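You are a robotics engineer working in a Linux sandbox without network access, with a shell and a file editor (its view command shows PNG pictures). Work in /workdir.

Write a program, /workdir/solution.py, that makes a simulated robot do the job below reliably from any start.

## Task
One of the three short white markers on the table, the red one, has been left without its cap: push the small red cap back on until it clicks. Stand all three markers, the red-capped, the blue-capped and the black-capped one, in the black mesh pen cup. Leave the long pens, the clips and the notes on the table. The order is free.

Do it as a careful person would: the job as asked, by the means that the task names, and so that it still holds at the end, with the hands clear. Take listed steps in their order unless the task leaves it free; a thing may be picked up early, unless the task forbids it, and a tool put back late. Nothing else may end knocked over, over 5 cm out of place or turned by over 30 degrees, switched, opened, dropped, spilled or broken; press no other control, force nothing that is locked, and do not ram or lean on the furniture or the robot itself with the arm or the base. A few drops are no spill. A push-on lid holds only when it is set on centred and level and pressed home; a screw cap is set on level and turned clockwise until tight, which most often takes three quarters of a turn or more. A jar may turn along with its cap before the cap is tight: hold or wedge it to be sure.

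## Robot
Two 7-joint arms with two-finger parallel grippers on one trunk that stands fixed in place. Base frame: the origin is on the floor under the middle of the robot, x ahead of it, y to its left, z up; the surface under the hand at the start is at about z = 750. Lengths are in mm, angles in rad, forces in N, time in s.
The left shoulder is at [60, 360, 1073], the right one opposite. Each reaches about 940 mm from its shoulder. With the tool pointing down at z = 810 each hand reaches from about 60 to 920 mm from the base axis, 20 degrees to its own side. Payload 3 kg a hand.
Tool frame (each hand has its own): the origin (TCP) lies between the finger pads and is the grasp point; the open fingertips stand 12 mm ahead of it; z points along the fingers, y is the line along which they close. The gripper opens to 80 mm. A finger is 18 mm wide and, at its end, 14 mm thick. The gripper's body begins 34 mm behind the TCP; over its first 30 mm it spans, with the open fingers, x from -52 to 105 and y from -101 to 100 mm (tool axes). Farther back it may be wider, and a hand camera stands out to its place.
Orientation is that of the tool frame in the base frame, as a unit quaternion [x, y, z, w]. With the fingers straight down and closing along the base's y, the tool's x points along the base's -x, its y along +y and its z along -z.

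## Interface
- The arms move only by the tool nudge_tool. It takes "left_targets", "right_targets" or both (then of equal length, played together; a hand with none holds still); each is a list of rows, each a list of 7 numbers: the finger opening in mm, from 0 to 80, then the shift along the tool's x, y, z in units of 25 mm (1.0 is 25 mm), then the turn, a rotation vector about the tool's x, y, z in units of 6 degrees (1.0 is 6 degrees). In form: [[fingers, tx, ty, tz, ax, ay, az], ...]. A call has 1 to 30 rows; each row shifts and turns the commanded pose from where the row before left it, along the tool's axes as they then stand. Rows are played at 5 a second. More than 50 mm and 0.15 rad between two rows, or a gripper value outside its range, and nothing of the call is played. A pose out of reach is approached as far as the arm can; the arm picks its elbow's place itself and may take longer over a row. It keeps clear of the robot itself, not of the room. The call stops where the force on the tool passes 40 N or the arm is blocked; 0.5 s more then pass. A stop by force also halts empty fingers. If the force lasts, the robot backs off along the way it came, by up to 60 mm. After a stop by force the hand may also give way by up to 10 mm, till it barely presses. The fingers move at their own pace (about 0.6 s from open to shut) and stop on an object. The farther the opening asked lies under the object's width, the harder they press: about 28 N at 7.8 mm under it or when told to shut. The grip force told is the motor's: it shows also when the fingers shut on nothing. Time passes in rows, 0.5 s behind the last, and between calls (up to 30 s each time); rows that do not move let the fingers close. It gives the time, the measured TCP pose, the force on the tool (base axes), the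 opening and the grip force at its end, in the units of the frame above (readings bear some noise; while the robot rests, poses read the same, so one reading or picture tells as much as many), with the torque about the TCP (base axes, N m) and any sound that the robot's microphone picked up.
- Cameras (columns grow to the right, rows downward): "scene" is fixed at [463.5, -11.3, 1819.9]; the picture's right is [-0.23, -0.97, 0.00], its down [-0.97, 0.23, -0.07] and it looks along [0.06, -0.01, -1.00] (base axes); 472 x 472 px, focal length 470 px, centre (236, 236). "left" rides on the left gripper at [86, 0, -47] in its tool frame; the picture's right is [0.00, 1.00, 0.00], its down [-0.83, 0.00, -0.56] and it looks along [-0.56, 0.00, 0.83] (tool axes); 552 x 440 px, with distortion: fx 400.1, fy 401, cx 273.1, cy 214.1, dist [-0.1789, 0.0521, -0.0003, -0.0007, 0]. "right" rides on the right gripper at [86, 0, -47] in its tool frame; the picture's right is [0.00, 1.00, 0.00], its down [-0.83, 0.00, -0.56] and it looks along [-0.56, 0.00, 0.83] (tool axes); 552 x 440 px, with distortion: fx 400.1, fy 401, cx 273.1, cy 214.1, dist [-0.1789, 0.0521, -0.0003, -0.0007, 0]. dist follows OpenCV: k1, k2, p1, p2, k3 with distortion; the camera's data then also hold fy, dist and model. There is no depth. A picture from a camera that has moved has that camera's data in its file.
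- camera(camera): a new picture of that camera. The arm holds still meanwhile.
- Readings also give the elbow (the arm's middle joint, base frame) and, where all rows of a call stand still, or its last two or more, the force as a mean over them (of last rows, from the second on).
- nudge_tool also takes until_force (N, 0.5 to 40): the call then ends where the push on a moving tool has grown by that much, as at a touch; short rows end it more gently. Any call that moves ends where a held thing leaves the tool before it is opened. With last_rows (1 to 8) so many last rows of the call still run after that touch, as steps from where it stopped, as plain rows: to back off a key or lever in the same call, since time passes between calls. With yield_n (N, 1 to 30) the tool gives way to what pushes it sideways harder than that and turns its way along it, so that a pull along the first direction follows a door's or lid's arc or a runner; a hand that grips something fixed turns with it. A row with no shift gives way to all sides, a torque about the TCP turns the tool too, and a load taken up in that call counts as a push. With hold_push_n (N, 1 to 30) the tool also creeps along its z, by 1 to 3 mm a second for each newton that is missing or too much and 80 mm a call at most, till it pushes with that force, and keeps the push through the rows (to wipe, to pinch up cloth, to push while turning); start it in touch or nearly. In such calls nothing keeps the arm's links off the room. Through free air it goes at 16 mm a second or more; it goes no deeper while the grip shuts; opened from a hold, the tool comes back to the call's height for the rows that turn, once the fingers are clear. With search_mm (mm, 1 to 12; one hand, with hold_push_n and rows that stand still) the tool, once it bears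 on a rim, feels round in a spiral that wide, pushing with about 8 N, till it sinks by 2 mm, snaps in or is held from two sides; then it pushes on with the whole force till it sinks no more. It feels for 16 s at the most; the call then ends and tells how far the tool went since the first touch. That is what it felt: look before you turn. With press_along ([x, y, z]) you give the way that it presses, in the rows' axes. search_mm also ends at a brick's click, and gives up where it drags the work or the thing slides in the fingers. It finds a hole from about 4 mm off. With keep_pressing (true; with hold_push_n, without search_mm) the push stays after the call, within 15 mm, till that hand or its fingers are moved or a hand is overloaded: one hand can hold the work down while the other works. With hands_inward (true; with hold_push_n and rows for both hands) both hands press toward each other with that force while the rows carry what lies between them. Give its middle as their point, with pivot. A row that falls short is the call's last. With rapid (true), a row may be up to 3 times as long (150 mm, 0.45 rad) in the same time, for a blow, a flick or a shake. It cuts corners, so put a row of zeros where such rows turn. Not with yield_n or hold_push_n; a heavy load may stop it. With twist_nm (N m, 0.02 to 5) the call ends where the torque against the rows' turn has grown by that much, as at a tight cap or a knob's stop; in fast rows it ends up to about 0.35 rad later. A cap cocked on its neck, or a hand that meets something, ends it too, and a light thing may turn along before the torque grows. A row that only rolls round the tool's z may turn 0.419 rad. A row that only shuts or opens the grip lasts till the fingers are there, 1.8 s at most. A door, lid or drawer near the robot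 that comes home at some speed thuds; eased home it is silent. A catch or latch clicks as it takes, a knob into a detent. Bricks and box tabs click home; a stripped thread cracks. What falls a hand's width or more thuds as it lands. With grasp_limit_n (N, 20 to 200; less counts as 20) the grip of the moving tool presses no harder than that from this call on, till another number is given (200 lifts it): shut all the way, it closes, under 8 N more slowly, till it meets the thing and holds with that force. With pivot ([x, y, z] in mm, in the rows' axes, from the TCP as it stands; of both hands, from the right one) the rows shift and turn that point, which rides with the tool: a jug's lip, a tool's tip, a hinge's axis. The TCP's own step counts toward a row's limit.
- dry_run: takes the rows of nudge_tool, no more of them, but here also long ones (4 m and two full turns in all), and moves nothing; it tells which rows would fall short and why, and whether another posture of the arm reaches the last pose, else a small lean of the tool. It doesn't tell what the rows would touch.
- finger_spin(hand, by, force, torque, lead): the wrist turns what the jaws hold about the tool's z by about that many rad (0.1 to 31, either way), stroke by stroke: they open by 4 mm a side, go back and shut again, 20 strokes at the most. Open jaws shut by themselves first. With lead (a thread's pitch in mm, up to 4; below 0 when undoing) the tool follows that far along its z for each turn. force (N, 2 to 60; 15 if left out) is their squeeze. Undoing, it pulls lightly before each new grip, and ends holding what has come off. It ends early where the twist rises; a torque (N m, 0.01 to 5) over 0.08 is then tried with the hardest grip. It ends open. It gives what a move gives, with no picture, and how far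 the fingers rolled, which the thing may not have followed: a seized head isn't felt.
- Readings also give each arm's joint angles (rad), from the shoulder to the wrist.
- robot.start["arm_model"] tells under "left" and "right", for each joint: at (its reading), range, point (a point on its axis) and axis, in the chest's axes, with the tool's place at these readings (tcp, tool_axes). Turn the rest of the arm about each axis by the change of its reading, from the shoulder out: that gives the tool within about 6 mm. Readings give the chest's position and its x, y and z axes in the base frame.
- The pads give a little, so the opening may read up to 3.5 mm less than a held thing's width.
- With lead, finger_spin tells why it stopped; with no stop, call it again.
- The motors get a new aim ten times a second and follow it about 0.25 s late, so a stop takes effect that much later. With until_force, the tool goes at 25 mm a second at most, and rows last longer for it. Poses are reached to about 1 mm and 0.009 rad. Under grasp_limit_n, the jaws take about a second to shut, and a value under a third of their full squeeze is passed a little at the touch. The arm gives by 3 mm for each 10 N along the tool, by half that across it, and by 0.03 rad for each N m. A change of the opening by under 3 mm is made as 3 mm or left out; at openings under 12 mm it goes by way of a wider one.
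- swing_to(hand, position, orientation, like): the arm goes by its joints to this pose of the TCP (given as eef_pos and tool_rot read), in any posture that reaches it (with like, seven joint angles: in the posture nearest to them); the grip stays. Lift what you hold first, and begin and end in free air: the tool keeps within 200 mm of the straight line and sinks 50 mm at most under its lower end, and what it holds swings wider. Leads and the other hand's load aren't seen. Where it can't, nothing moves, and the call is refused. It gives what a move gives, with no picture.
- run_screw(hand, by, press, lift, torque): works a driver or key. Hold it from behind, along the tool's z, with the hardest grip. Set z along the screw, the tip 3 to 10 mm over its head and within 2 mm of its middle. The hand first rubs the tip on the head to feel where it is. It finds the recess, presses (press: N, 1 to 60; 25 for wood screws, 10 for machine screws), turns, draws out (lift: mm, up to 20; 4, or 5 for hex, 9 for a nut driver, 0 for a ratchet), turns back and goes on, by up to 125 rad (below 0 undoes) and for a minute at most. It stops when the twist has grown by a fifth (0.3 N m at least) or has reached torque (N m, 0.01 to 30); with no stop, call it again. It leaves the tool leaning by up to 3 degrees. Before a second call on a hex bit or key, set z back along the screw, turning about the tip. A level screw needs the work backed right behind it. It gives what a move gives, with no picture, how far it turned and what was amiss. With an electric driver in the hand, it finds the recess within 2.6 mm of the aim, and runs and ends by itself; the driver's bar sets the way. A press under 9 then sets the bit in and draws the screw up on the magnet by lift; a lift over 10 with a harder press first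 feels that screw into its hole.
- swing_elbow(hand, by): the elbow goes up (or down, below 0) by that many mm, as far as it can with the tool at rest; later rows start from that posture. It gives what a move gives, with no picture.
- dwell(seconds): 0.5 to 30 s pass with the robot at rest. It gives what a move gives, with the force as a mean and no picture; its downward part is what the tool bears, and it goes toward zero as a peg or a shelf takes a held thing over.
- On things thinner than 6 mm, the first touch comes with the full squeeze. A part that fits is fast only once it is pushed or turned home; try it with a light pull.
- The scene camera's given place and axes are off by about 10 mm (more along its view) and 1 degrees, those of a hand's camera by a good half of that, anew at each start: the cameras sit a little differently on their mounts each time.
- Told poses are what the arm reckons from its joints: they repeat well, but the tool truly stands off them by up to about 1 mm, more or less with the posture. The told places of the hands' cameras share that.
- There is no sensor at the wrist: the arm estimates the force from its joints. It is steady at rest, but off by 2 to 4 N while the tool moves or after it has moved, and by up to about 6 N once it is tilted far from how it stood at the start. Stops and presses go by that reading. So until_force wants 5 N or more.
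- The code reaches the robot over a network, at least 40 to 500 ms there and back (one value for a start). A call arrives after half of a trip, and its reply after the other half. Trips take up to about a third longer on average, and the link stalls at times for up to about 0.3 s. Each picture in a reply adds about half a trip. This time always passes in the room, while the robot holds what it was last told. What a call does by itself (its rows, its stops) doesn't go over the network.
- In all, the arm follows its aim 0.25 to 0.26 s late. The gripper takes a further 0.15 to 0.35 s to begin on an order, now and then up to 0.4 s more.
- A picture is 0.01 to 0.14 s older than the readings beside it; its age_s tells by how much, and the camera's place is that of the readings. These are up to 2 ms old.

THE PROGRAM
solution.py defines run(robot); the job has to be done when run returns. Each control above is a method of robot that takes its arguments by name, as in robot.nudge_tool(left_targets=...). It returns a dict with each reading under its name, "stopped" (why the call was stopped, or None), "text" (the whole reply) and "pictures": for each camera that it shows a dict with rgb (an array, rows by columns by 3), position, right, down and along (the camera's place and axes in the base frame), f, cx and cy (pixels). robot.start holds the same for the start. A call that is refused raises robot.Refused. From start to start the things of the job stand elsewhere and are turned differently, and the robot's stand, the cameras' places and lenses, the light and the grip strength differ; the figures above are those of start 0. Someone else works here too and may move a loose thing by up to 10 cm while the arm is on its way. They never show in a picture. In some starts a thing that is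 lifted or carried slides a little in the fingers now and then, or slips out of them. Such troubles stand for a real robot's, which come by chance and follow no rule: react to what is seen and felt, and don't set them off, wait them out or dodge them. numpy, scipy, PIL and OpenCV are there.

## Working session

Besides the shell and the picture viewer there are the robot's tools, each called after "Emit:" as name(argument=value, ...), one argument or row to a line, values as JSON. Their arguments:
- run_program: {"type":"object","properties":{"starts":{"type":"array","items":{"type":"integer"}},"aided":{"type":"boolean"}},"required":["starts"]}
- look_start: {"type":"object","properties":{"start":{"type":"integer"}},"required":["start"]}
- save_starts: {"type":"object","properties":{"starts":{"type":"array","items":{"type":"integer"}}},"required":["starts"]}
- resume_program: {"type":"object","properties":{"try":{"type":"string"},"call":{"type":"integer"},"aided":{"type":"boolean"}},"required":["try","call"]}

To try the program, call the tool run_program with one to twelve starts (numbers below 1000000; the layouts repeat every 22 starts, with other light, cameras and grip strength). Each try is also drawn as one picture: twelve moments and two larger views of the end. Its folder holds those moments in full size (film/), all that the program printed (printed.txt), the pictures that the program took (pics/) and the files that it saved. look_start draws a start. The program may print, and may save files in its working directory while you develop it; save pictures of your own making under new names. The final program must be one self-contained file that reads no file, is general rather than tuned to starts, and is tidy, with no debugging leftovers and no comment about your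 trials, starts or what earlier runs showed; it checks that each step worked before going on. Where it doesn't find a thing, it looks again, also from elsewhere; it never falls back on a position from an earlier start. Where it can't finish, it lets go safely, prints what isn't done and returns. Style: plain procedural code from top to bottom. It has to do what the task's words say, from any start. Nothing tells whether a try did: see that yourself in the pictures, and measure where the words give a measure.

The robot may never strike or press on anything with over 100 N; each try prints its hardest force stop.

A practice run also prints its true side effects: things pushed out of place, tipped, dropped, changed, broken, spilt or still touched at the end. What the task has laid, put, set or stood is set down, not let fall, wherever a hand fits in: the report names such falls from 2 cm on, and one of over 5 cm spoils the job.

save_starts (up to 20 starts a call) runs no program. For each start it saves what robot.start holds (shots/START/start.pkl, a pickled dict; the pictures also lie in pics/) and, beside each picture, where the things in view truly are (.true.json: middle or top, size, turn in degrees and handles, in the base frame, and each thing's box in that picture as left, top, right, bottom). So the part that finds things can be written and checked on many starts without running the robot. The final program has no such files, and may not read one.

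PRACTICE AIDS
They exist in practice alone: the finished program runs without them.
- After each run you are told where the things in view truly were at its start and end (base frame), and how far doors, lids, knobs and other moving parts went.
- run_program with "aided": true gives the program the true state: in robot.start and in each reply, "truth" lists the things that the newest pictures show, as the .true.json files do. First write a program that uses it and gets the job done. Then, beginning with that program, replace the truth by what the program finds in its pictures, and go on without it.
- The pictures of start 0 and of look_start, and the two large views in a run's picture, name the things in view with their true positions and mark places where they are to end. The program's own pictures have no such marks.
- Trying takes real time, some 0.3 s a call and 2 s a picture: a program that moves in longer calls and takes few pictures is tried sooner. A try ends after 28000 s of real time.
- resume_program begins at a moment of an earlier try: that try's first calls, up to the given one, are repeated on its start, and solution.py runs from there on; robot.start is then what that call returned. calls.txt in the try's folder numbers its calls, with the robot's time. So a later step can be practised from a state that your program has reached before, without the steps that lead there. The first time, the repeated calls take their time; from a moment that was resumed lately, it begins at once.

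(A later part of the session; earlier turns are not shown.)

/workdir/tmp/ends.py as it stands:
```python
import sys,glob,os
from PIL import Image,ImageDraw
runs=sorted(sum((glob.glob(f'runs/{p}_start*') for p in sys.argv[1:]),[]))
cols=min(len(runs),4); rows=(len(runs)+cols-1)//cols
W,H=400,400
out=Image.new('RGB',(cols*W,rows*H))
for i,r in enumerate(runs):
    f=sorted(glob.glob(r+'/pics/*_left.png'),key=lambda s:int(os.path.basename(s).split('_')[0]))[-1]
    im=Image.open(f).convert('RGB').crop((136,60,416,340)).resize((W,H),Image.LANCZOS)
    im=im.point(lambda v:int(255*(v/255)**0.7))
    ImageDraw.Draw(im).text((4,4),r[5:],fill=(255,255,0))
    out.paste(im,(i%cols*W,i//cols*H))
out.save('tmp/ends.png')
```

View /workdir/tmp/ends.png

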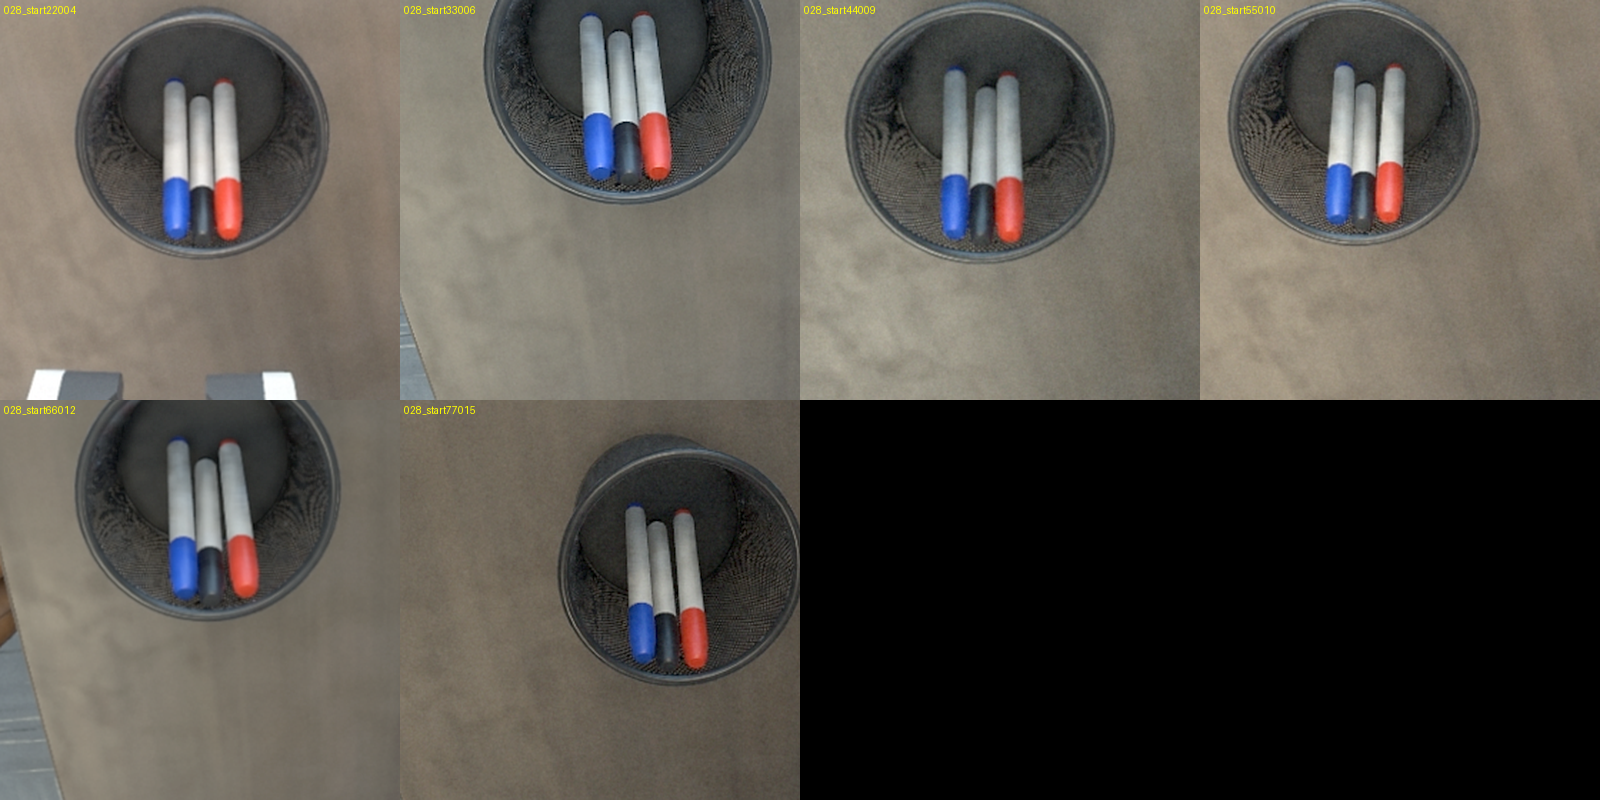

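Emit:
run_program(
  starts=[88016,99018,110019,121003,132007,143000],
)

```text
start 88016: the program ran to its end; ended at 354 s after 148 calls; force stops 0; side effects: none; picture: runs/029_start88016/film.png
truly, at the start (base frame, mm): red marker middle [809.0, -156.0, 755.0], turned 15.0 degrees; pen cup middle [617.0, 338.0, 799.0], turned 174.0 degrees; blue marker middle [469.0, -135.0, 755.0], turned 0.0 degrees; black marker middle [543.0, 129.0, 755.0], turned -30.0 degrees; black pen button middle [571.0, -272.0, 756.0], slid to -0.0 (shut 0.0, open 7.0); gel pen middle [638.0, -242.0, 755.0], turned 113.0 degrees; memo note middle [607.0, -257.0, 750.0], its own corners [[588.0, -307.0, 750.0], [657.0, -276.0, 750.0], [627.0, -207.0, 750.0], [557.0, -237.0, 750.0]], 100% lying open; medium pink clip jaw middle [654.0, -215.0, 756.0], turned to -0.0 degrees (shut 0.0, open 36.0); black pen button middle [684.0, -187.0, 767.0], slid to -0.0 (shut 0.0, open 7.0); medium binder clip middle [653.0, -216.0, 753.0], turned 58.0 degrees; pen cap middle [630.0, -169.0, 757.0], turned 84.0 degrees; upper medium pink clip handle middle [666.0, -196.0, 754.0], turned to -0.0 degrees (shut 0.0, open 163.0); memo note middle [643.0, -182.0, 751.0], its own corners [[679.0, -142.0, 751.0], [603.0, -147.0, 751.0], [608.0, -222.0, 756.0], [683.0, -218.0, 750.0]], 100% lying open; lower medium pink clip handle middle [666.0, -196.0, 752.0], turned to -0.0 degrees (shut 0.0, open 163.0); black pen refill middle [700.0, -218.0, 756.0], slid to -0.0 (shut 0.0, open 7.0); memo note middle [696.0, -270.0, 750.0], its own corners [[735.0, -234.0, 750.0], [659.0, -231.0, 750.0], [657.0, -307.0, 750.0], [733.0, -310.0, 750.0]], 100% lying open
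truly, at the end (base frame, mm): red marker middle [606.0, 330.0, 795.0], turned 146.0 degrees; pen cup middle [616.0, 340.0, 799.0], turned 172.0 degrees; blue marker middle [607.0, 354.0, 796.0], turned 147.0 degrees; black marker middle [600.0, 341.0, 798.0], turned -163.0 degrees; marker cap middle [584.0, 343.0, 833.0], turned -163.0 degrees; marker cap middle [587.0, 353.0, 830.0], turned 147.0 degrees; marker cap middle [585.0, 333.0, 829.0], turned 175.0 degrees; black pen button middle [571.0, -272.0, 756.0], slid to -0.0 (shut 0.0, open 7.0); memo note middle [607.0, -257.0, 750.0], its own corners [[588.0, -307.0, 750.0], [657.0, -276.0, 750.0], [627.0, -207.0, 750.0], [557.0, -237.0, 750.0]], 100% lying open; gel pen middle [638.0, -242.0, 755.0], turned 113.0 degrees; storage box middle [728.0, -439.0, 798.0], turned -87.0 degrees; storage box lid middle [737.0, -584.0, 827.0], turned to 182.3 degrees (shut 0.0, open 182.0); medium pink clip jaw middle [654.0, -215.0, 756.0], turned to -0.0 degrees (shut 0.0, open 36.0); medium binder clip middle [653.0, -216.0, 753.0], turned 58.0 degrees; memo note middle [696.0, -270.0, 750.0], its own corners [[735.0, -234.0, 750.0], [659.0, -231.0, 750.0], [657.0, -307.0, 750.0], [733.0, -310.0, 750.0]], 100% lying open; memo note middle [596.0, -154.0, 750.0], its own corners [[628.0, -198.0, 750.0], [640.0, -123.0, 750.0], [565.0, -111.0, 750.0], [553.0, -186.0, 750.0]], 100% lying open
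truly, parts that move: black pen button slides from 0 (shut) to 7 (open) mm: -0 at the start, -0 to -0 on the way, -0 at the end; medium pink clip jaw turns from 0 (shut) to 36 (open) degrees: -0 at the start, -0 to -0 on the way, -0 at the end; upper medium pink clip handle turns from 0 (shut) to 163 (open) degrees: -0 at the start, -0 to -0 on the way, -0 at the end; lower medium pink clip handle turns from 0 (shut) to 163 (open) degrees: -0 at the start, -0 to -0 on the way, -0 at the end; black pen refill slides from 0 (shut) to 7 (open) mm: -0 at the start, -0 to -0 on the way, -0 at the end; storage box lid turns from 0 (shut) to 182 (open) degrees: 182.3 at the start, 182.3 to 182.3 on the way, 182.3 at the end; clear pen refill slides from 0 (shut) to 7 (open) mm: -0 at the start, -0 to -0 on the way, -0 at the end; small pink clip jaw turns from 0 (shut) to 36 (open) degrees: -0 at the start, -0 to -0 on the way, -0 at the end
The red marker is capped, and all three markers stand in the cup.

start 99018: the program ran to its end; ended at 364 s after 155 calls; force stops 0; side effects: none; picture: runs/029_start99018/film.png
truly, at the start (base frame, mm): red marker middle [809.0, -155.0, 755.0], turned 15.0 degrees; pen cup middle [908.0, 255.0, 799.0], turned -45.0 degrees; blue marker middle [469.0, -134.0, 755.0], turned 0.0 degrees; black marker middle [543.0, 129.0, 755.0], turned -30.0 degrees; black pen button middle [572.0, -272.0, 756.0], slid to -0.0 (shut 0.0, open 7.0); memo note middle [607.0, -257.0, 750.0], its own corners [[588.0, -307.0, 750.0], [657.0, -276.0, 750.0], [627.0, -207.0, 750.0], [557.0, -237.0, 750.0]], 100% lying open; gel pen middle [638.0, -242.0, 755.0], turned 113.0 degrees; medium pink clip jaw middle [654.0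, -215.0, 756.0], turned to -0.0 degrees (shut 0.0, open 36.0); medium binder clip middle [653.0, -216.0, 753.0], turned 58.0 degrees; memo note middle [596.0, -155.0, 750.0], its own corners [[628.0, -198.0, 750.0], [639.0, -123.0, 750.0], [564.0, -111.0, 750.0], [553.0, -186.0, 750.0]], 100% lying open; pen cap middle [632.0, -160.0, 755.0], turned 82.0 degrees; memo note middle [643.0, -183.0, 751.0], its own corners [[678.0, -142.0, 751.0], [602.0, -148.0, 751.0], [609.0, -223.0, 756.0], [684.0, -218.0, 750.0]], 100% lying open; black pen button middle [687.0, -183.0, 768.0], slid to -0.0 (shut 0.0, open 7.0); upper medium pink clip handle middle [666.0, -196.0, 754.0], turned to -0.0 degrees (shut 0.0, open 163.0); lower medium pink clip handle middle [666.0, -196.0, 752.0], turned to -0.0 degrees (shut 0.0, open 163.0); marker cap middle [563.0, 163.0, 755.0], turned -30.0 degrees
truly, at the end (base frame, mm): red marker middle [896.0, 243.0, 797.0], turned 137.0 degrees; pen cup middle [908.0, 255.0, 799.0], turned -45.0 degrees; blue marker middle [898.0, 267.0, 796.0], turned 146.0 degrees; black marker middle [891.0, 254.0, 798.0], turned -146.0 degrees; black pen button middle [572.0, -272.0, 756.0], slid to -0.0 (shut 0.0, open 7.0); memo note middle [607.0, -257.0, 750.0], its own corners [[588.0, -307.0, 750.0], [657.0, -276.0, 750.0], [627.0, -207.0, 750.0], [557.0, -237.0, 750.0]], 100% lying open; gel pen middle [638.0, -242.0, 755.0], turned 113.0 degrees; storage box middle [728.0, -439.0, 798.0], turned -87.0 degrees; storage box lid middle [737.0, -584.0, 827.0], turned to 182.3 degrees (shut 0.0, open 182.0); medium pink clip jaw middle [654.0, -215.0, 756.0], turned to -0.0 degrees (shut 0.0, open 36.0); medium binder clip middle [653.0, -216.0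, 753.0], turned 58.0 degrees; memo note middle [696.0, -270.0, 750.0], its own corners [[735.0, -233.0, 750.0], [659.0, -231.0, 750.0], [657.0, -307.0, 750.0], [733.0, -309.0, 750.0]], 100% lying open; memo note middle [596.0, -155.0, 750.0], its own corners [[628.0, -198.0, 750.0], [639.0, -123.0, 750.0], [564.0, -111.0, 750.0], [553.0, -186.0, 750.0]], 100% lying open; memo note middle [643.0, -183.0, 751.0], its own corners [[678.0, -142.0, 751.0], [602.0, -148.0, 751.0], [609.0, -223.0, 756.0], [684.0, -218.0, 750.0]], 100% lying open; pen cap middle [632.0, -160.0, 755.0], turned 82.0 degrees; upper medium pink clip handle middle [666.0, -196.0, 754.0], turned to -0.0 degrees (shut 0.0, open 163.0)
truly, parts that move: black pen button slides from 0 (shut) to 7 (open) mm: -0 at the start, -0 to -0 on the way, -0 at the end; medium pink clip jaw turns from 0 (shut) to 36 (open) degrees: -0 at the start, -0 to -0 on the way, -0 at the end; upper medium pink clip handle turns from 0 (shut) to 163 (open) degrees: -0 at the start, -0 to -0 on the way, -0 at the end; lower medium pink clip handle turns from 0 (shut) to 163 (open) degrees: -0 at the start, -0 to -0 on the way, -0 at the end; storage box lid turns from 0 (shut) to 182 (open) degrees: 182.3 at the start, 182.3 to 182.3 on the way, 182.3 at the end; black pen refill slides from 0 (shut) to 7 (open) mm: -0 at the start, -0 to -0 on the way, -0 at the end; clear pen refill slides from 0 (shut) to 7 (open) mm: -0 at the start, -0 to -0 on the way, -0 at the end; small pink clip jaw turns from 0 (shut) to 36 (open) degrees: -0 at the start, -0 to -0 on the way, -0 at the end
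The red marker is capped, and all three markers stand in the cup.

start 110019: the program ran to its end; ended at 504 s after 209 calls; force stops 0; side effects: none; picture: runs/029_start110019/film.png
truly, at the start (base frame, mm): red marker middle [809.0, -156.0, 755.0], turned 15.0 degrees; pen cup middle [755.0, 113.0, 799.0], turned -31.0 degrees; blue marker middle [469.0, -135.0, 755.0], turned 0.0 degrees; black marker middle [543.0, 129.0, 755.0], turned -30.0 degrees; black pen button middle [687.0, -183.0, 767.0], slid to -0.0 (shut 0.0, open 7.0); gel pen middle [638.0, -242.0, 755.0], turned 113.0 degrees; medium pink clip jaw middle [654.0, -215.0, 756.0], turned to -0.0 degrees (shut 0.0, open 36.0); black pen button middle [571.0, -272.0, 756.0], slid to -0.0 (shut 0.0, open 7.0); medium binder clip middle [653.0, -215.0, 753.0], turned 58.0 degrees; pen cap middle [630.0, -168.0, 757.0], turned 84.0 degrees; memo note middle [607.0, -257.0, 750.0], its own corners [[588.0, -307.0, 750.0], [657.0, -276.0, 750.0], [627.0, -207.0, 750.0], [557.0, -237.0, 750.0]], 100% lying open; upper medium pink clip handle middle [666.0, -195.0, 754.0], turned to -0.0 degrees (shut 0.0, open 163.0); lower medium pink clip handle middle [666.0, -196.0, 752.0], turned to -0.0 degrees (shut 0.0, open 163.0); memo note middle [643.0, -182.0, 751.0], its own corners [[679.0, -142.0, 751.0], [603.0, -147.0, 751.0], [608.0, -222.0, 756.0], [683.0, -218.0, 750.0]], 100% lying open; black pen refill middle [700.0, -218.0, 756.0], slid to -0.0 (shut 0.0, open 7.0); black pen refill middle [686.0, -181.0, 755.0], slid to -0.0 (shut 0.0, open 7.0)
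truly, at the end (base frame, mm): red marker middle [741.0, 106.0, 797.0], turned 130.0 degrees; pen cup middle [755.0, 113.0, 799.0], turned -31.0 degrees; blue marker middle [747.0, 127.0, 797.0], turned 134.0 degrees; black marker middle [739.0, 118.0, 798.0], turned -180.0 degrees; black pen button middle [571.0, -272.0, 756.0], slid to -0.0 (shut 0.0, open 7.0); memo note middle [607.0, -257.0, 750.0], its own corners [[588.0, -307.0, 750.0], [657.0, -276.0, 750.0], [627.0, -207.0, 750.0], [557.0, -237.0, 750.0]], 100% lying open; gel pen middle [638.0, -242.0, 755.0], turned 113.0 degrees; storage box middle [728.0, -439.0, 798.0], turned -87.0 degrees; storage box lid middle [737.0, -584.0, 827.0], turned to 182.3 degrees (shut 0.0, open 182.0); medium pink clip jaw middle [654.0, -215.0, 756.0], turned to -0.0 degrees (shut 0.0, open 36.0); medium binder clip middle [653.0, -215.0, 753.0], turned 58.0 degrees; memo note middle [696.0, -270.0, 750.0], its own corners [[735.0, -234.0, 750.0], [659.0, -231.0, 750.0], [657.0, -307.0, 750.0], [733.0, -310.0, 750.0]], 100% lying open; memo note middle [596.0, -155.0, 750.0], its own corners [[628.0, -198.0, 750.0], [639.0, -123.0, 750.0], [564.0, -111.0, 750.0], [553.0, -186.0, 750.0]], 100% lying open; pen cap middle [630.0, -169.0, 757.0], turned 84.0 degrees; memo note middle [643.0, -182.0, 751.0], its own corners [[679.0, -142.0, 751.0], [603.0, -147.0, 751.0], [608.0, -222.0, 756.0], [683.0, -218.0, 750.0]], 100% lying open; upper medium pink clip handle middle [666.0, -195.0, 754.0], turned to -0.0 degrees (shut 0.0, open 163.0)
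truly, parts that move: black pen button slides from 0 (shut) to 7 (open) mm: -0 at the start, -0 to -0 on the way, -0 at the end; medium pink clip jaw turns from 0 (shut) to 36 (open) degrees: -0 at the start, -0 to -0 on the way, -0 at the end; upper medium pink clip handle turns from 0 (shut) to 163 (open) degrees: -0 at the start, -0 to -0 on the way, -0 at the end; lower medium pink clip handle turns from 0 (shut) to 163 (open) degrees: -0 at the start, -0 to -0 on the way, -0 at the end; black pen refill slides from 0 (shut) to 7 (open) mm: -0 at the start, -0 to -0 on the way, -0 at the end; storage box lid turns from 0 (shut) to 182 (open) degrees: 182.3 at the start, 182.3 to 182.3 on the way, 182.3 at the end; clear pen refill slides from 0 (shut) to 7 (open) mm: -0 at the start, -0 to -0 on the way, -0 at the end; clear pen button slides from 0 (shut) to 7 (open) mm: -0 at the start, -0 to -0 on the way, -0 at the end
Starting over: stopped in row 4 (left hand): the held thing left the tool; the commanded pose is now the measured one
The red marker is capped, and all three markers stand in the cup.

start 121003: the program ran to its end; ended at 358 s after 157 calls; force stops 0; side effects: none; picture: runs/029_start121003/film.png
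truly, at the start (base frame, mm): red marker middle [759.0, -205.0, 755.0], turned 15.0 degrees; pen cup middle [681.0, 186.0, 799.0], turned -91.0 degrees; blue marker middle [419.0, -184.0, 755.0], turned 0.0 degrees; black marker middle [493.0, 79.0, 755.0], turned -30.0 degrees; memo note middle [546.0, -205.0, 750.0], its own corners [[578.0, -248.0, 750.0], [589.0, -173.0, 750.0], [514.0, -161.0, 750.0], [502.0, -236.0, 750.0]], 100% lying open; pen cap middle [579.0, -220.0, 757.0], turned 82.0 degrees; marker cap middle [420.0, -145.0, 755.0], turned 0.0 degrees; black pen button middle [522.0, -322.0, 756.0], slid to -0.0 (shut 0.0, open 7.0); small pink clip jaw middle [554.0, -154.0, 755.0], turned to -0.0 degrees (shut 0.0, open 36.0); upper small pink clip handle middle [565.0, -167.0, 754.0], turned to -0.0 degrees (shut 0.0, open 165.0); small binder clip middle [554.0, -154.0, 753.0], turned -50.0 degrees; gel pen middle [594.0, -173.0, 760.0], turned -146.0 degrees; lower small pink clip handle middle [565.0, -167.0, 752.0], turned to -0.0 degrees (shut 0.0, open 165.0); marker cap middle [460.0, -80.0, 763.0], turned -90.0 degrees; gel pen middle [588.0, -292.0, 755.0], turned 113.0 degrees; memo note middle [557.0, -307.0, 750.0], its own corners [[538.0, -357.0, 750.0], [608.0, -326.0, 750.0], [577.0, -257.0, 750.0], [507.0, -287.0, 750.0]], 100% lying open
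truly, at the end (base frame, mm): red marker middle [662.0, 172.0, 798.0], turned 135.0 degrees; pen cup middle [679.0, 184.0, 799.0], turned -90.0 degrees; blue marker middle [666.0, 195.0, 797.0], turned 145.0 degrees; black marker middle [659.0, 185.0, 799.0], turned -177.0 degrees; black pen button middle [522.0, -322.0, 756.0], slid to -0.0 (shut 0.0, open 7.0); memo note middle [557.0, -307.0, 750.0], its own corners [[538.0, -357.0, 750.0], [608.0, -326.0, 750.0], [577.0, -257.0, 750.0], [507.0, -287.0, 750.0]], 100% lying open; gel pen middle [588.0, -292.0, 755.0], turned 113.0 degrees; medium pink clip jaw middle [604.0, -265.0, 756.0], turned to -0.0 degrees (shut 0.0, open 36.0); storage box middle [678.0, -489.0, 798.0], turned -87.0 degrees; medium binder clip middle [603.0, -265.0, 753.0], turned 58.0 degrees; memo note middle [546.0, -205.0, 750.0], its own corners [[578.0, -248.0, 750.0], [590.0, -173.0, 750.0], [514.0, -161.0, 750.0], [503.0, -236.0, 750.0]], 100% lying open; memo note middle [646.0, -320.0, 750.0], its own corners [[685.0, -283.0, 750.0], [609.0, -281.0, 750.0], [607.0, -357.0, 750.0], [683.0, -359.0, 750.0]], 100% lying open; pen cap middle [579.0, -219.0, 757.0], turned 84.0 degrees; memo note middle [593.0, -233.0, 751.0], its own corners [[628.0, -192.0, 751.0], [553.0, -197.0, 751.0], [558.0, -273.0, 756.0], [634.0, -268.0, 750.0]], 100% lying open; upper medium pink clip handle middle [616.0, -245.0, 754.0], turned to -0.0 degrees (shut 0.0, open 163.0); lower medium pink clip handle middle [616.0, -246.0, 752.0], turned to -0.0 degrees (shut 0.0, open 163.0)
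truly, parts that move: black pen button slides from 0 (shut) to 7 (open) mm: -0 at the start, -0 to -0 on the way, -0 at the end; small pink clip jaw turns from 0 (shut) to 36 (open) degrees: -0 at the start, -0 to -0 on the way, -0 at the end; upper small pink clip handle turns from 0 (shut) to 165 (open) degrees: -0 at the start, -0 to -0 on the way, -0 at the end; lower small pink clip handle turns from 0 (shut) to 165 (open) degrees: -0 at the start, -0 to -0 on the way, -0 at the end; medium pink clip jaw turns from 0 (shut) to 36 (open) degrees: -0 at the start, -0 to -0 on the way, -0 at the end; upper medium pink clip handle turns from 0 (shut) to 163 (open) degrees: -0 at the start, -0 to -0 on the way, -0 at the end; black pen refill slides from 0 (shut) to 7 (open) mm: -0 at the start, -0 to -0 on the way, -0 at the end; clear pen refill slides from 0 (shut) to 7 (open) mm: -0 at the start, -0 to -0 on the way, -0 at the end
The red marker is capped, and all three markers stand in the cup.

start 132007: the program ran to its end; ended at 350 s after 152 calls; force stops 1, the hardest at 40 N; side effects: none; picture: runs/029_start132007/film.png
truly, at the start (base frame, mm): red marker middle [759.0, -106.0, 755.0], turned 15.0 degrees; pen cup middle [781.0, 132.0, 799.0], turned 31.0 degrees; blue marker middle [419.0, -85.0, 755.0], turned 0.0 degrees; black marker middle [493.0, 179.0, 755.0], turned -30.0 degrees; storage box middle [678.0, -389.0, 798.0], turned -87.0 degrees; gel pen middle [588.0, -192.0, 755.0], turned 113.0 degrees; large green clip jaw middle [672.0, -210.0, 758.0], turned to -0.0 degrees (shut 0.0, open 36.0); memo note middle [646.0, -220.0, 750.0], its own corners [[685.0, -184.0, 750.0], [609.0, -181.0, 750.0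], [607.0, -257.0, 750.0], [683.0, -260.0, 750.0]], 100% lying open; black pen button middle [636.0, -133.0, 767.0], slid to -0.0 (shut 0.0, open 7.0); large binder clip middle [672.0, -211.0, 754.0], turned 110.0 degrees; medium pink clip jaw middle [604.0, -164.0, 756.0], turned to -0.0 degrees (shut 0.0, open 36.0); upper large green clip handle middle [662.0, -183.0, 754.0], turned to -0.0 degrees (shut 0.0, open 162.0); memo note middle [557.0, -207.0, 750.0], its own corners [[538.0, -257.0, 750.0], [607.0, -226.0, 750.0], [577.0, -157.0, 750.0], [507.0, -187.0, 750.0]], 100% lying open; black pen refill middle [650.0, -168.0, 756.0], slid to -0.0 (shut 0.0, open 7.0); medium binder clip middle [603.0, -165.0, 753.0], turned 58.0 degrees; lower large green clip handle middle [662.0, -183.0, 752.0], turned to -0.0 degrees (shut 0.0, open 162.0)
truly, at the end (base frame, mm): red marker middle [762.0, 130.0, 797.0], turned 136.0 degrees; pen cup middle [778.0, 137.0, 799.0], turned 28.0 degrees; blue marker middle [768.0, 152.0, 797.0], turned 126.0 degrees; black marker middle [760.0, 142.0, 798.0], turned 174.0 degrees; black pen button middle [521.0, -221.0, 756.0], slid to -0.0 (shut 0.0, open 7.0); storage box lid middle [687.0, -534.0, 827.0], turned to 182.3 degrees (shut 0.0, open 182.0); storage box middle [678.0, -389.0, 798.0], turned -87.0 degrees; memo note middle [557.0, -207.0, 750.0], its own corners [[538.0, -257.0, 750.0], [607.0, -226.0, 750.0], [577.0, -157.0, 750.0], [507.0, -187.0, 750.0]], 100% lying open; gel pen middle [588.0, -192.0, 755.0], turned 113.0 degrees; memo note middle [646.0, -220.0, 750.0], its own corners [[685.0, -184.0, 750.0], [609.0, -181.0, 750.0], [607.0, -257.0, 750.0], [683.0, -260.0, 750.0]], 100% lying open; medium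 pink clip jaw middle [604.0, -164.0, 756.0], turned to -0.0 degrees (shut 0.0, open 36.0); medium binder clip middle [603.0, -165.0, 753.0], turned 58.0 degrees; phone middle [540.0, -732.0, 754.0], turned 84.0 degrees; large green clip jaw middle [672.0, -210.0, 758.0], turned to -0.0 degrees (shut 0.0, open 36.0); large binder clip middle [672.0, -211.0, 754.0], turned 110.0 degrees; upper medium pink clip handle middle [616.0, -145.0, 754.0], turned to -0.0 degrees (shut 0.0, open 163.0)
truly, parts that move: large green clip jaw turns from 0 (shut) to 36 (open) degrees: -0 at the start, -0 to -0 on the way, -0 at the end; black pen button slides from 0 (shut) to 7 (open) mm: -0 at the start, -0 to -0 on the way, -0 at the end; medium pink clip jaw turns from 0 (shut) to 36 (open) degrees: -0 at the start, -0 to -0 on the way, -0 at the end; upper large green clip handle turns from 0 (shut) to 162 (open) degrees: -0 at the start, -0 to -0 on the way, -0 at the end; black pen refill slides from 0 (shut) to 7 (open) mm: -0 at the start, -0 to -0 on the way, -0 at the end; lower large green clip handle turns from 0 (shut) to 162 (open) degrees: -0 at the start, -0 to -0 on the way, -0 at the end; storage box lid turns from 0 (shut) to 182 (open) degrees: 182.3 at the start, 182.3 to 182.3 on the way, 182.3 at the end; upper medium pink clip handle turns from 0 (shut) to 163 (open) degrees: -0 at the start, -0 to -0 on the way, -0 at the end
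The red marker is capped, and all three markers stand in the cup.

start 143000: the program ran to its end; ended at 367 s after 157 calls; force stops 0; side effects: none; picture: runs/029_start143000/film.png
truly, at the start (base frame, mm): red marker middle [809.0, -156.0, 755.0], turned 15.0 degrees; pen cup middle [752.0, 140.0, 799.0], turned -77.0 degrees; blue marker middle [469.0, -135.0, 755.0], turned 0.0 degrees; black marker middle [543.0, 129.0, 755.0], turned -30.0 degrees; black pen button middle [571.0, -272.0, 756.0], slid to -0.0 (shut 0.0, open 7.0); memo note middle [607.0, -257.0, 750.0], its own corners [[588.0, -307.0, 750.0], [657.0, -276.0, 750.0], [627.0, -207.0, 750.0], [557.0, -237.0, 750.0]], 100% lying open; gel pen middle [638.0, -242.0, 755.0], turned 113.0 degrees; medium pink clip jaw middle [654.0, -215.0, 756.0], turned to -0.0 degrees (shut 0.0, open 36.0); medium binder clip middle [653.0, -215.0, 753.0], turned 58.0 degrees; black pen button middle [682.0, -188.0, 768.0], slid to -0.0 (shut 0.0, open 7.0); memo note middle [696.0, -270.0, 750.0], its own corners [[735.0, -234.0, 750.0], [659.0, -231.0, 750.0], [657.0, -307.0, 750.0], [733.0, -310.0, 750.0]], 100% lying open; pen cap middle [630.0, -169.0, 756.0], turned 84.0 degrees; upper medium pink clip handle middle [666.0, -196.0, 754.0], turned to -0.0 degrees (shut 0.0, open 163.0); large green clip jaw middle [722.0, -260.0, 758.0], turned to -0.0 degrees (shut 0.0, open 36.0); lower medium pink clip handle middle [666.0, -196.0, 752.0], turned to -0.0 degrees (shut 0.0, open 163.0); memo note middle [643.0, -183.0, 751.0], its own corners [[678.0, -142.0, 751.0], [602.0, -147.0, 751.0], [608.0, -223.0, 756.0], [684.0, -218.0, 750.0]], 100% lying open
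truly, at the end (base frame, mm): red marker middle [736.0, 133.0, 797.0], turned 134.0 degrees; pen cup middle [752.0, 142.0, 799.0], turned -79.0 degrees; blue marker middle [743.0, 156.0, 797.0], turned 136.0 degrees; black marker middle [733.0, 145.0, 798.0], turned 175.0 degrees; black pen button middle [571.0, -272.0, 756.0], slid to -0.0 (shut 0.0, open 7.0); memo note middle [607.0, -257.0, 750.0], its own corners [[588.0, -307.0, 750.0], [657.0, -276.0, 750.0], [627.0, -207.0, 750.0], [557.0, -237.0, 750.0]], 100% lying open; gel pen middle [638.0, -242.0, 755.0], turned 113.0 degrees; storage box middle [728.0, -439.0, 798.0], turned -87.0 degrees; storage box lid middle [737.0, -584.0, 827.0], turned to 182.3 degrees (shut 0.0, open 182.0); medium pink clip jaw middle [654.0, -215.0, 756.0], turned to -0.0 degrees (shut 0.0, open 36.0); medium binder clip middle [653.0, -215.0, 753.0], turned 58.0 degrees; memo note middle [696.0, -270.0, 750.0], its own corners [[735.0, -234.0, 750.0], [659.0, -231.0, 750.0], [657.0, -307.0, 750.0], [733.0, -310.0, 750.0]], 100% lying open; memo note middle [596.0, -155.0, 750.0], its own corners [[628.0, -198.0, 750.0], [639.0, -123.0, 750.0], [564.0, -111.0, 750.0], [552.0, -187.0, 750.0]], 100% lying open; pen cap middle [630.0, -169.0, 756.0], turned 84.0 degrees; memo note middle [643.0, -183.0, 751.0], its own corners [[678.0, -142.0, 751.0], [602.0, -147.0, 751.0], [608.0, -223.0, 756.0], [684.0, -218.0, 750.0]], 100% lying open; upper medium pink clip handle middle [666.0, -196.0, 754.0], turned to -0.0 degrees (shut 0.0, open 163.0)
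truly, parts that move: black pen button slides from 0 (shut) to 7 (open) mm: -0 at the start, -0 to -0 on the way, -0 at the end; medium pink clip jaw turns from 0 (shut) to 36 (open) degrees: -0 at the start, -0 to -0 on the way, -0 at the end; upper medium pink clip handle turns from 0 (shut) to 163 (open) degrees: -0 at the start, -0 to -0 on the way, -0 at the end; large green clip jaw turns from 0 (shut) to 36 (open) degrees: -0 at the start, -0 to -0 on the way, -0 at the end; lower medium pink clip handle turns from 0 (shut) to 163 (open) degrees: -0 at the start, -0 to -0 on the way, -0 at the end; storage box lid turns from 0 (shut) to 182 (open) degrees: 182.3 at the start, 182.3 to 182.3 on the way, 182.3 at the end; black pen refill slides from 0 (shut) to 7 (open) mm: -0 at the start, -0 to -0 on the way, -0 at the end; clear pen refill slides from 0 (shut) to 7 (open) mm: -0 at the start, -0 to -0 on the way, -0 at the end
The red marker is capped, and all three markers stand in the cup.
```

```bash
cd /workdir && python3 tmp/ends.py 029 && ls runs/029_start132007 && echo ---- && cat runs/029_start132007/printed.txt && echo ---- && cut -c1-220 runs/029_start132007/calls.txt | head -170
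```

```text
calls.txt
film
film.png
pics
printed.txt
solution.py
----
The red marker is capped, and all three markers stand in the cup.
----
1 2.2 s nudge_tool
2 3.1 s nudge_tool
3 3.2 s camera
4 7.3 s nudge_tool
5 8.1 s nudge_tool
6 8.2 s camera
7 10.1 s camera
8 16.5 s nudge_tool
9 16.6 s camera
10 24.0 s nudge_tool
11 27.8 s nudge_tool
12 27.9 s camera
13 34.4 s nudge_tool
14 34.5 s camera
15 36.2 s nudge_tool
16 41.6 s nudge_tool
17 44.2 s nudge_tool
18 45.5 s nudge_tool
19 46.9 s nudge_tool
20 53.0 s nudge_tool
21 57.6 s nudge_tool
22 60.4 s nudge_tool
23 63.4 s nudge_tool
24 64.9 s nudge_tool
25 65.0 s camera
26 66.9 s nudge_tool
27 68.6 s nudge_tool
28 69.8 s nudge_tool
29 72.1 s nudge_tool
30 76.1 s nudge_tool
31 77.6 s swing_to
32 83.7 s nudge_tool
33 86.8 s nudge_tool
34 86.9 s camera
35 87.9 s nudge_tool
36 93.2 s nudge_tool
37 96.8 s nudge_tool
38 97.0 s camera
39 98.2 s nudge_tool
40 99.9 s nudge_tool
41 105.9 s nudge_tool
42 107.5 s swing_to
43 107.6 s camera
44 114.0 s nudge_tool
45 114.1 s camera
46 121.4 s nudge_tool
47 123.8 s nudge_tool
48 124.0 s camera
49 128.7 s nudge_tool
50 128.8 s camera
51 130.0 s nudge_tool
52 135.4 s nudge_tool
53 138.2 s nudge_tool
54 139.5 s nudge_tool
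55 140.9 s nudge_tool
56 142.9 s nudge_tool
57 145.7 s nudge_tool
58 148.5 s nudge_tool
59 149.7 s nudge_tool
60 149.9 s camera
61 151.8 s nudge_tool
62 153.5 s nudge_tool
63 154.7 s nudge_tool
64 157.1 s nudge_tool
65 161.4 s nudge_tool
66 167.4 s nudge_tool
67 170.4 s nudge_tool
68 170.6 s camera
69 171.6 s nudge_tool
70 176.8 s nudge_tool
71 180.4 s nudge_tool
72 180.6 s camera
73 181.9 s nudge_tool
74 183.6 s nudge_tool
75 189.6 s nudge_tool
76 190.6 s nudge_tool
77 192.2 s swing_to
78 192.3 s camera
79 198.7 s nudge_tool
80 198.8 s camera
81 205.8 s nudge_tool
82 208.9 s nudge_tool
83 209.0 s camera
84 213.3 s nudge_tool
85 216.2 s nudge_tool
86 216.3 s camera
87 219.2 s nudge_tool
88 219.3 s camera
89 223.1 s nudge_tool
90 224.3 s swing_to
91 228.4 s nudge_tool
92 228.5 s camera
93 230.9 s nudge_tool
94 236.3 s nudge_tool
95 239.3 s nudge_tool
96 240.3 s nudge_tool
97 241.8 s nudge_tool
98 244.9 s nudge_tool
99 248.7 s nudge_tool
100 248.9 s camera
101 250.3 s nudge_tool
102 250.4 s camera
103 252.7 s nudge_tool
104 254.9 s nudge_tool
105 256.0 s nudge_tool
106 257.5 s nudge_tool
107 262.3 s nudge_tool
108 263.8 s nudge_tool
109 266.6 s nudge_tool
110 267.8 s nudge_tool
111 267.9 s camera
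112 268.1 s camera
113 271.2 s nudge_tool
114 272.3 s nudge_tool
115 273.3 s nudge_tool
116 274.3 s nudge_tool
117 275.4 s nudge_tool
118 276.4 s nudge_tool
119 277.4 s nudge_tool
120 278.5 s nudge_tool
121 279.5 s nudge_tool
122 280.7 s nudge_tool
123 282.2 s nudge_tool
124 285.0 s nudge_tool
125 287.0 s swing_to
126 289.9 s nudge_tool
127 291.3 s nudge_tool
128 291.4 s camera
129 293.3 s nudge_tool
130 295.1 s nudge_tool
131 296.3 s nudge_tool
132 298.6 s nudge_tool
133 302.6 s nudge_tool
134 308.8 s nudge_tool
135 311.7 s nudge_tool
136 311.9 s camera
137 313.1 s nudge_tool
138 318.3 s nudge_tool
139 322.2 s nudge_tool
140 322.3 s camera
141 324.0 s nudge_tool
142 325.7 s nudge_tool
143 331.7 s nudge_tool
144 333.2 s swing_to
145 333.4 s camera
146 339.7 s nudge_tool
147 339.8 s camera
148 340.8 s nudge_tool
149 342.0 s nudge_tool
150 342.8 s nudge_tool
151 343.6 s nudge_tool
152 349.7 s nudge_tool
```

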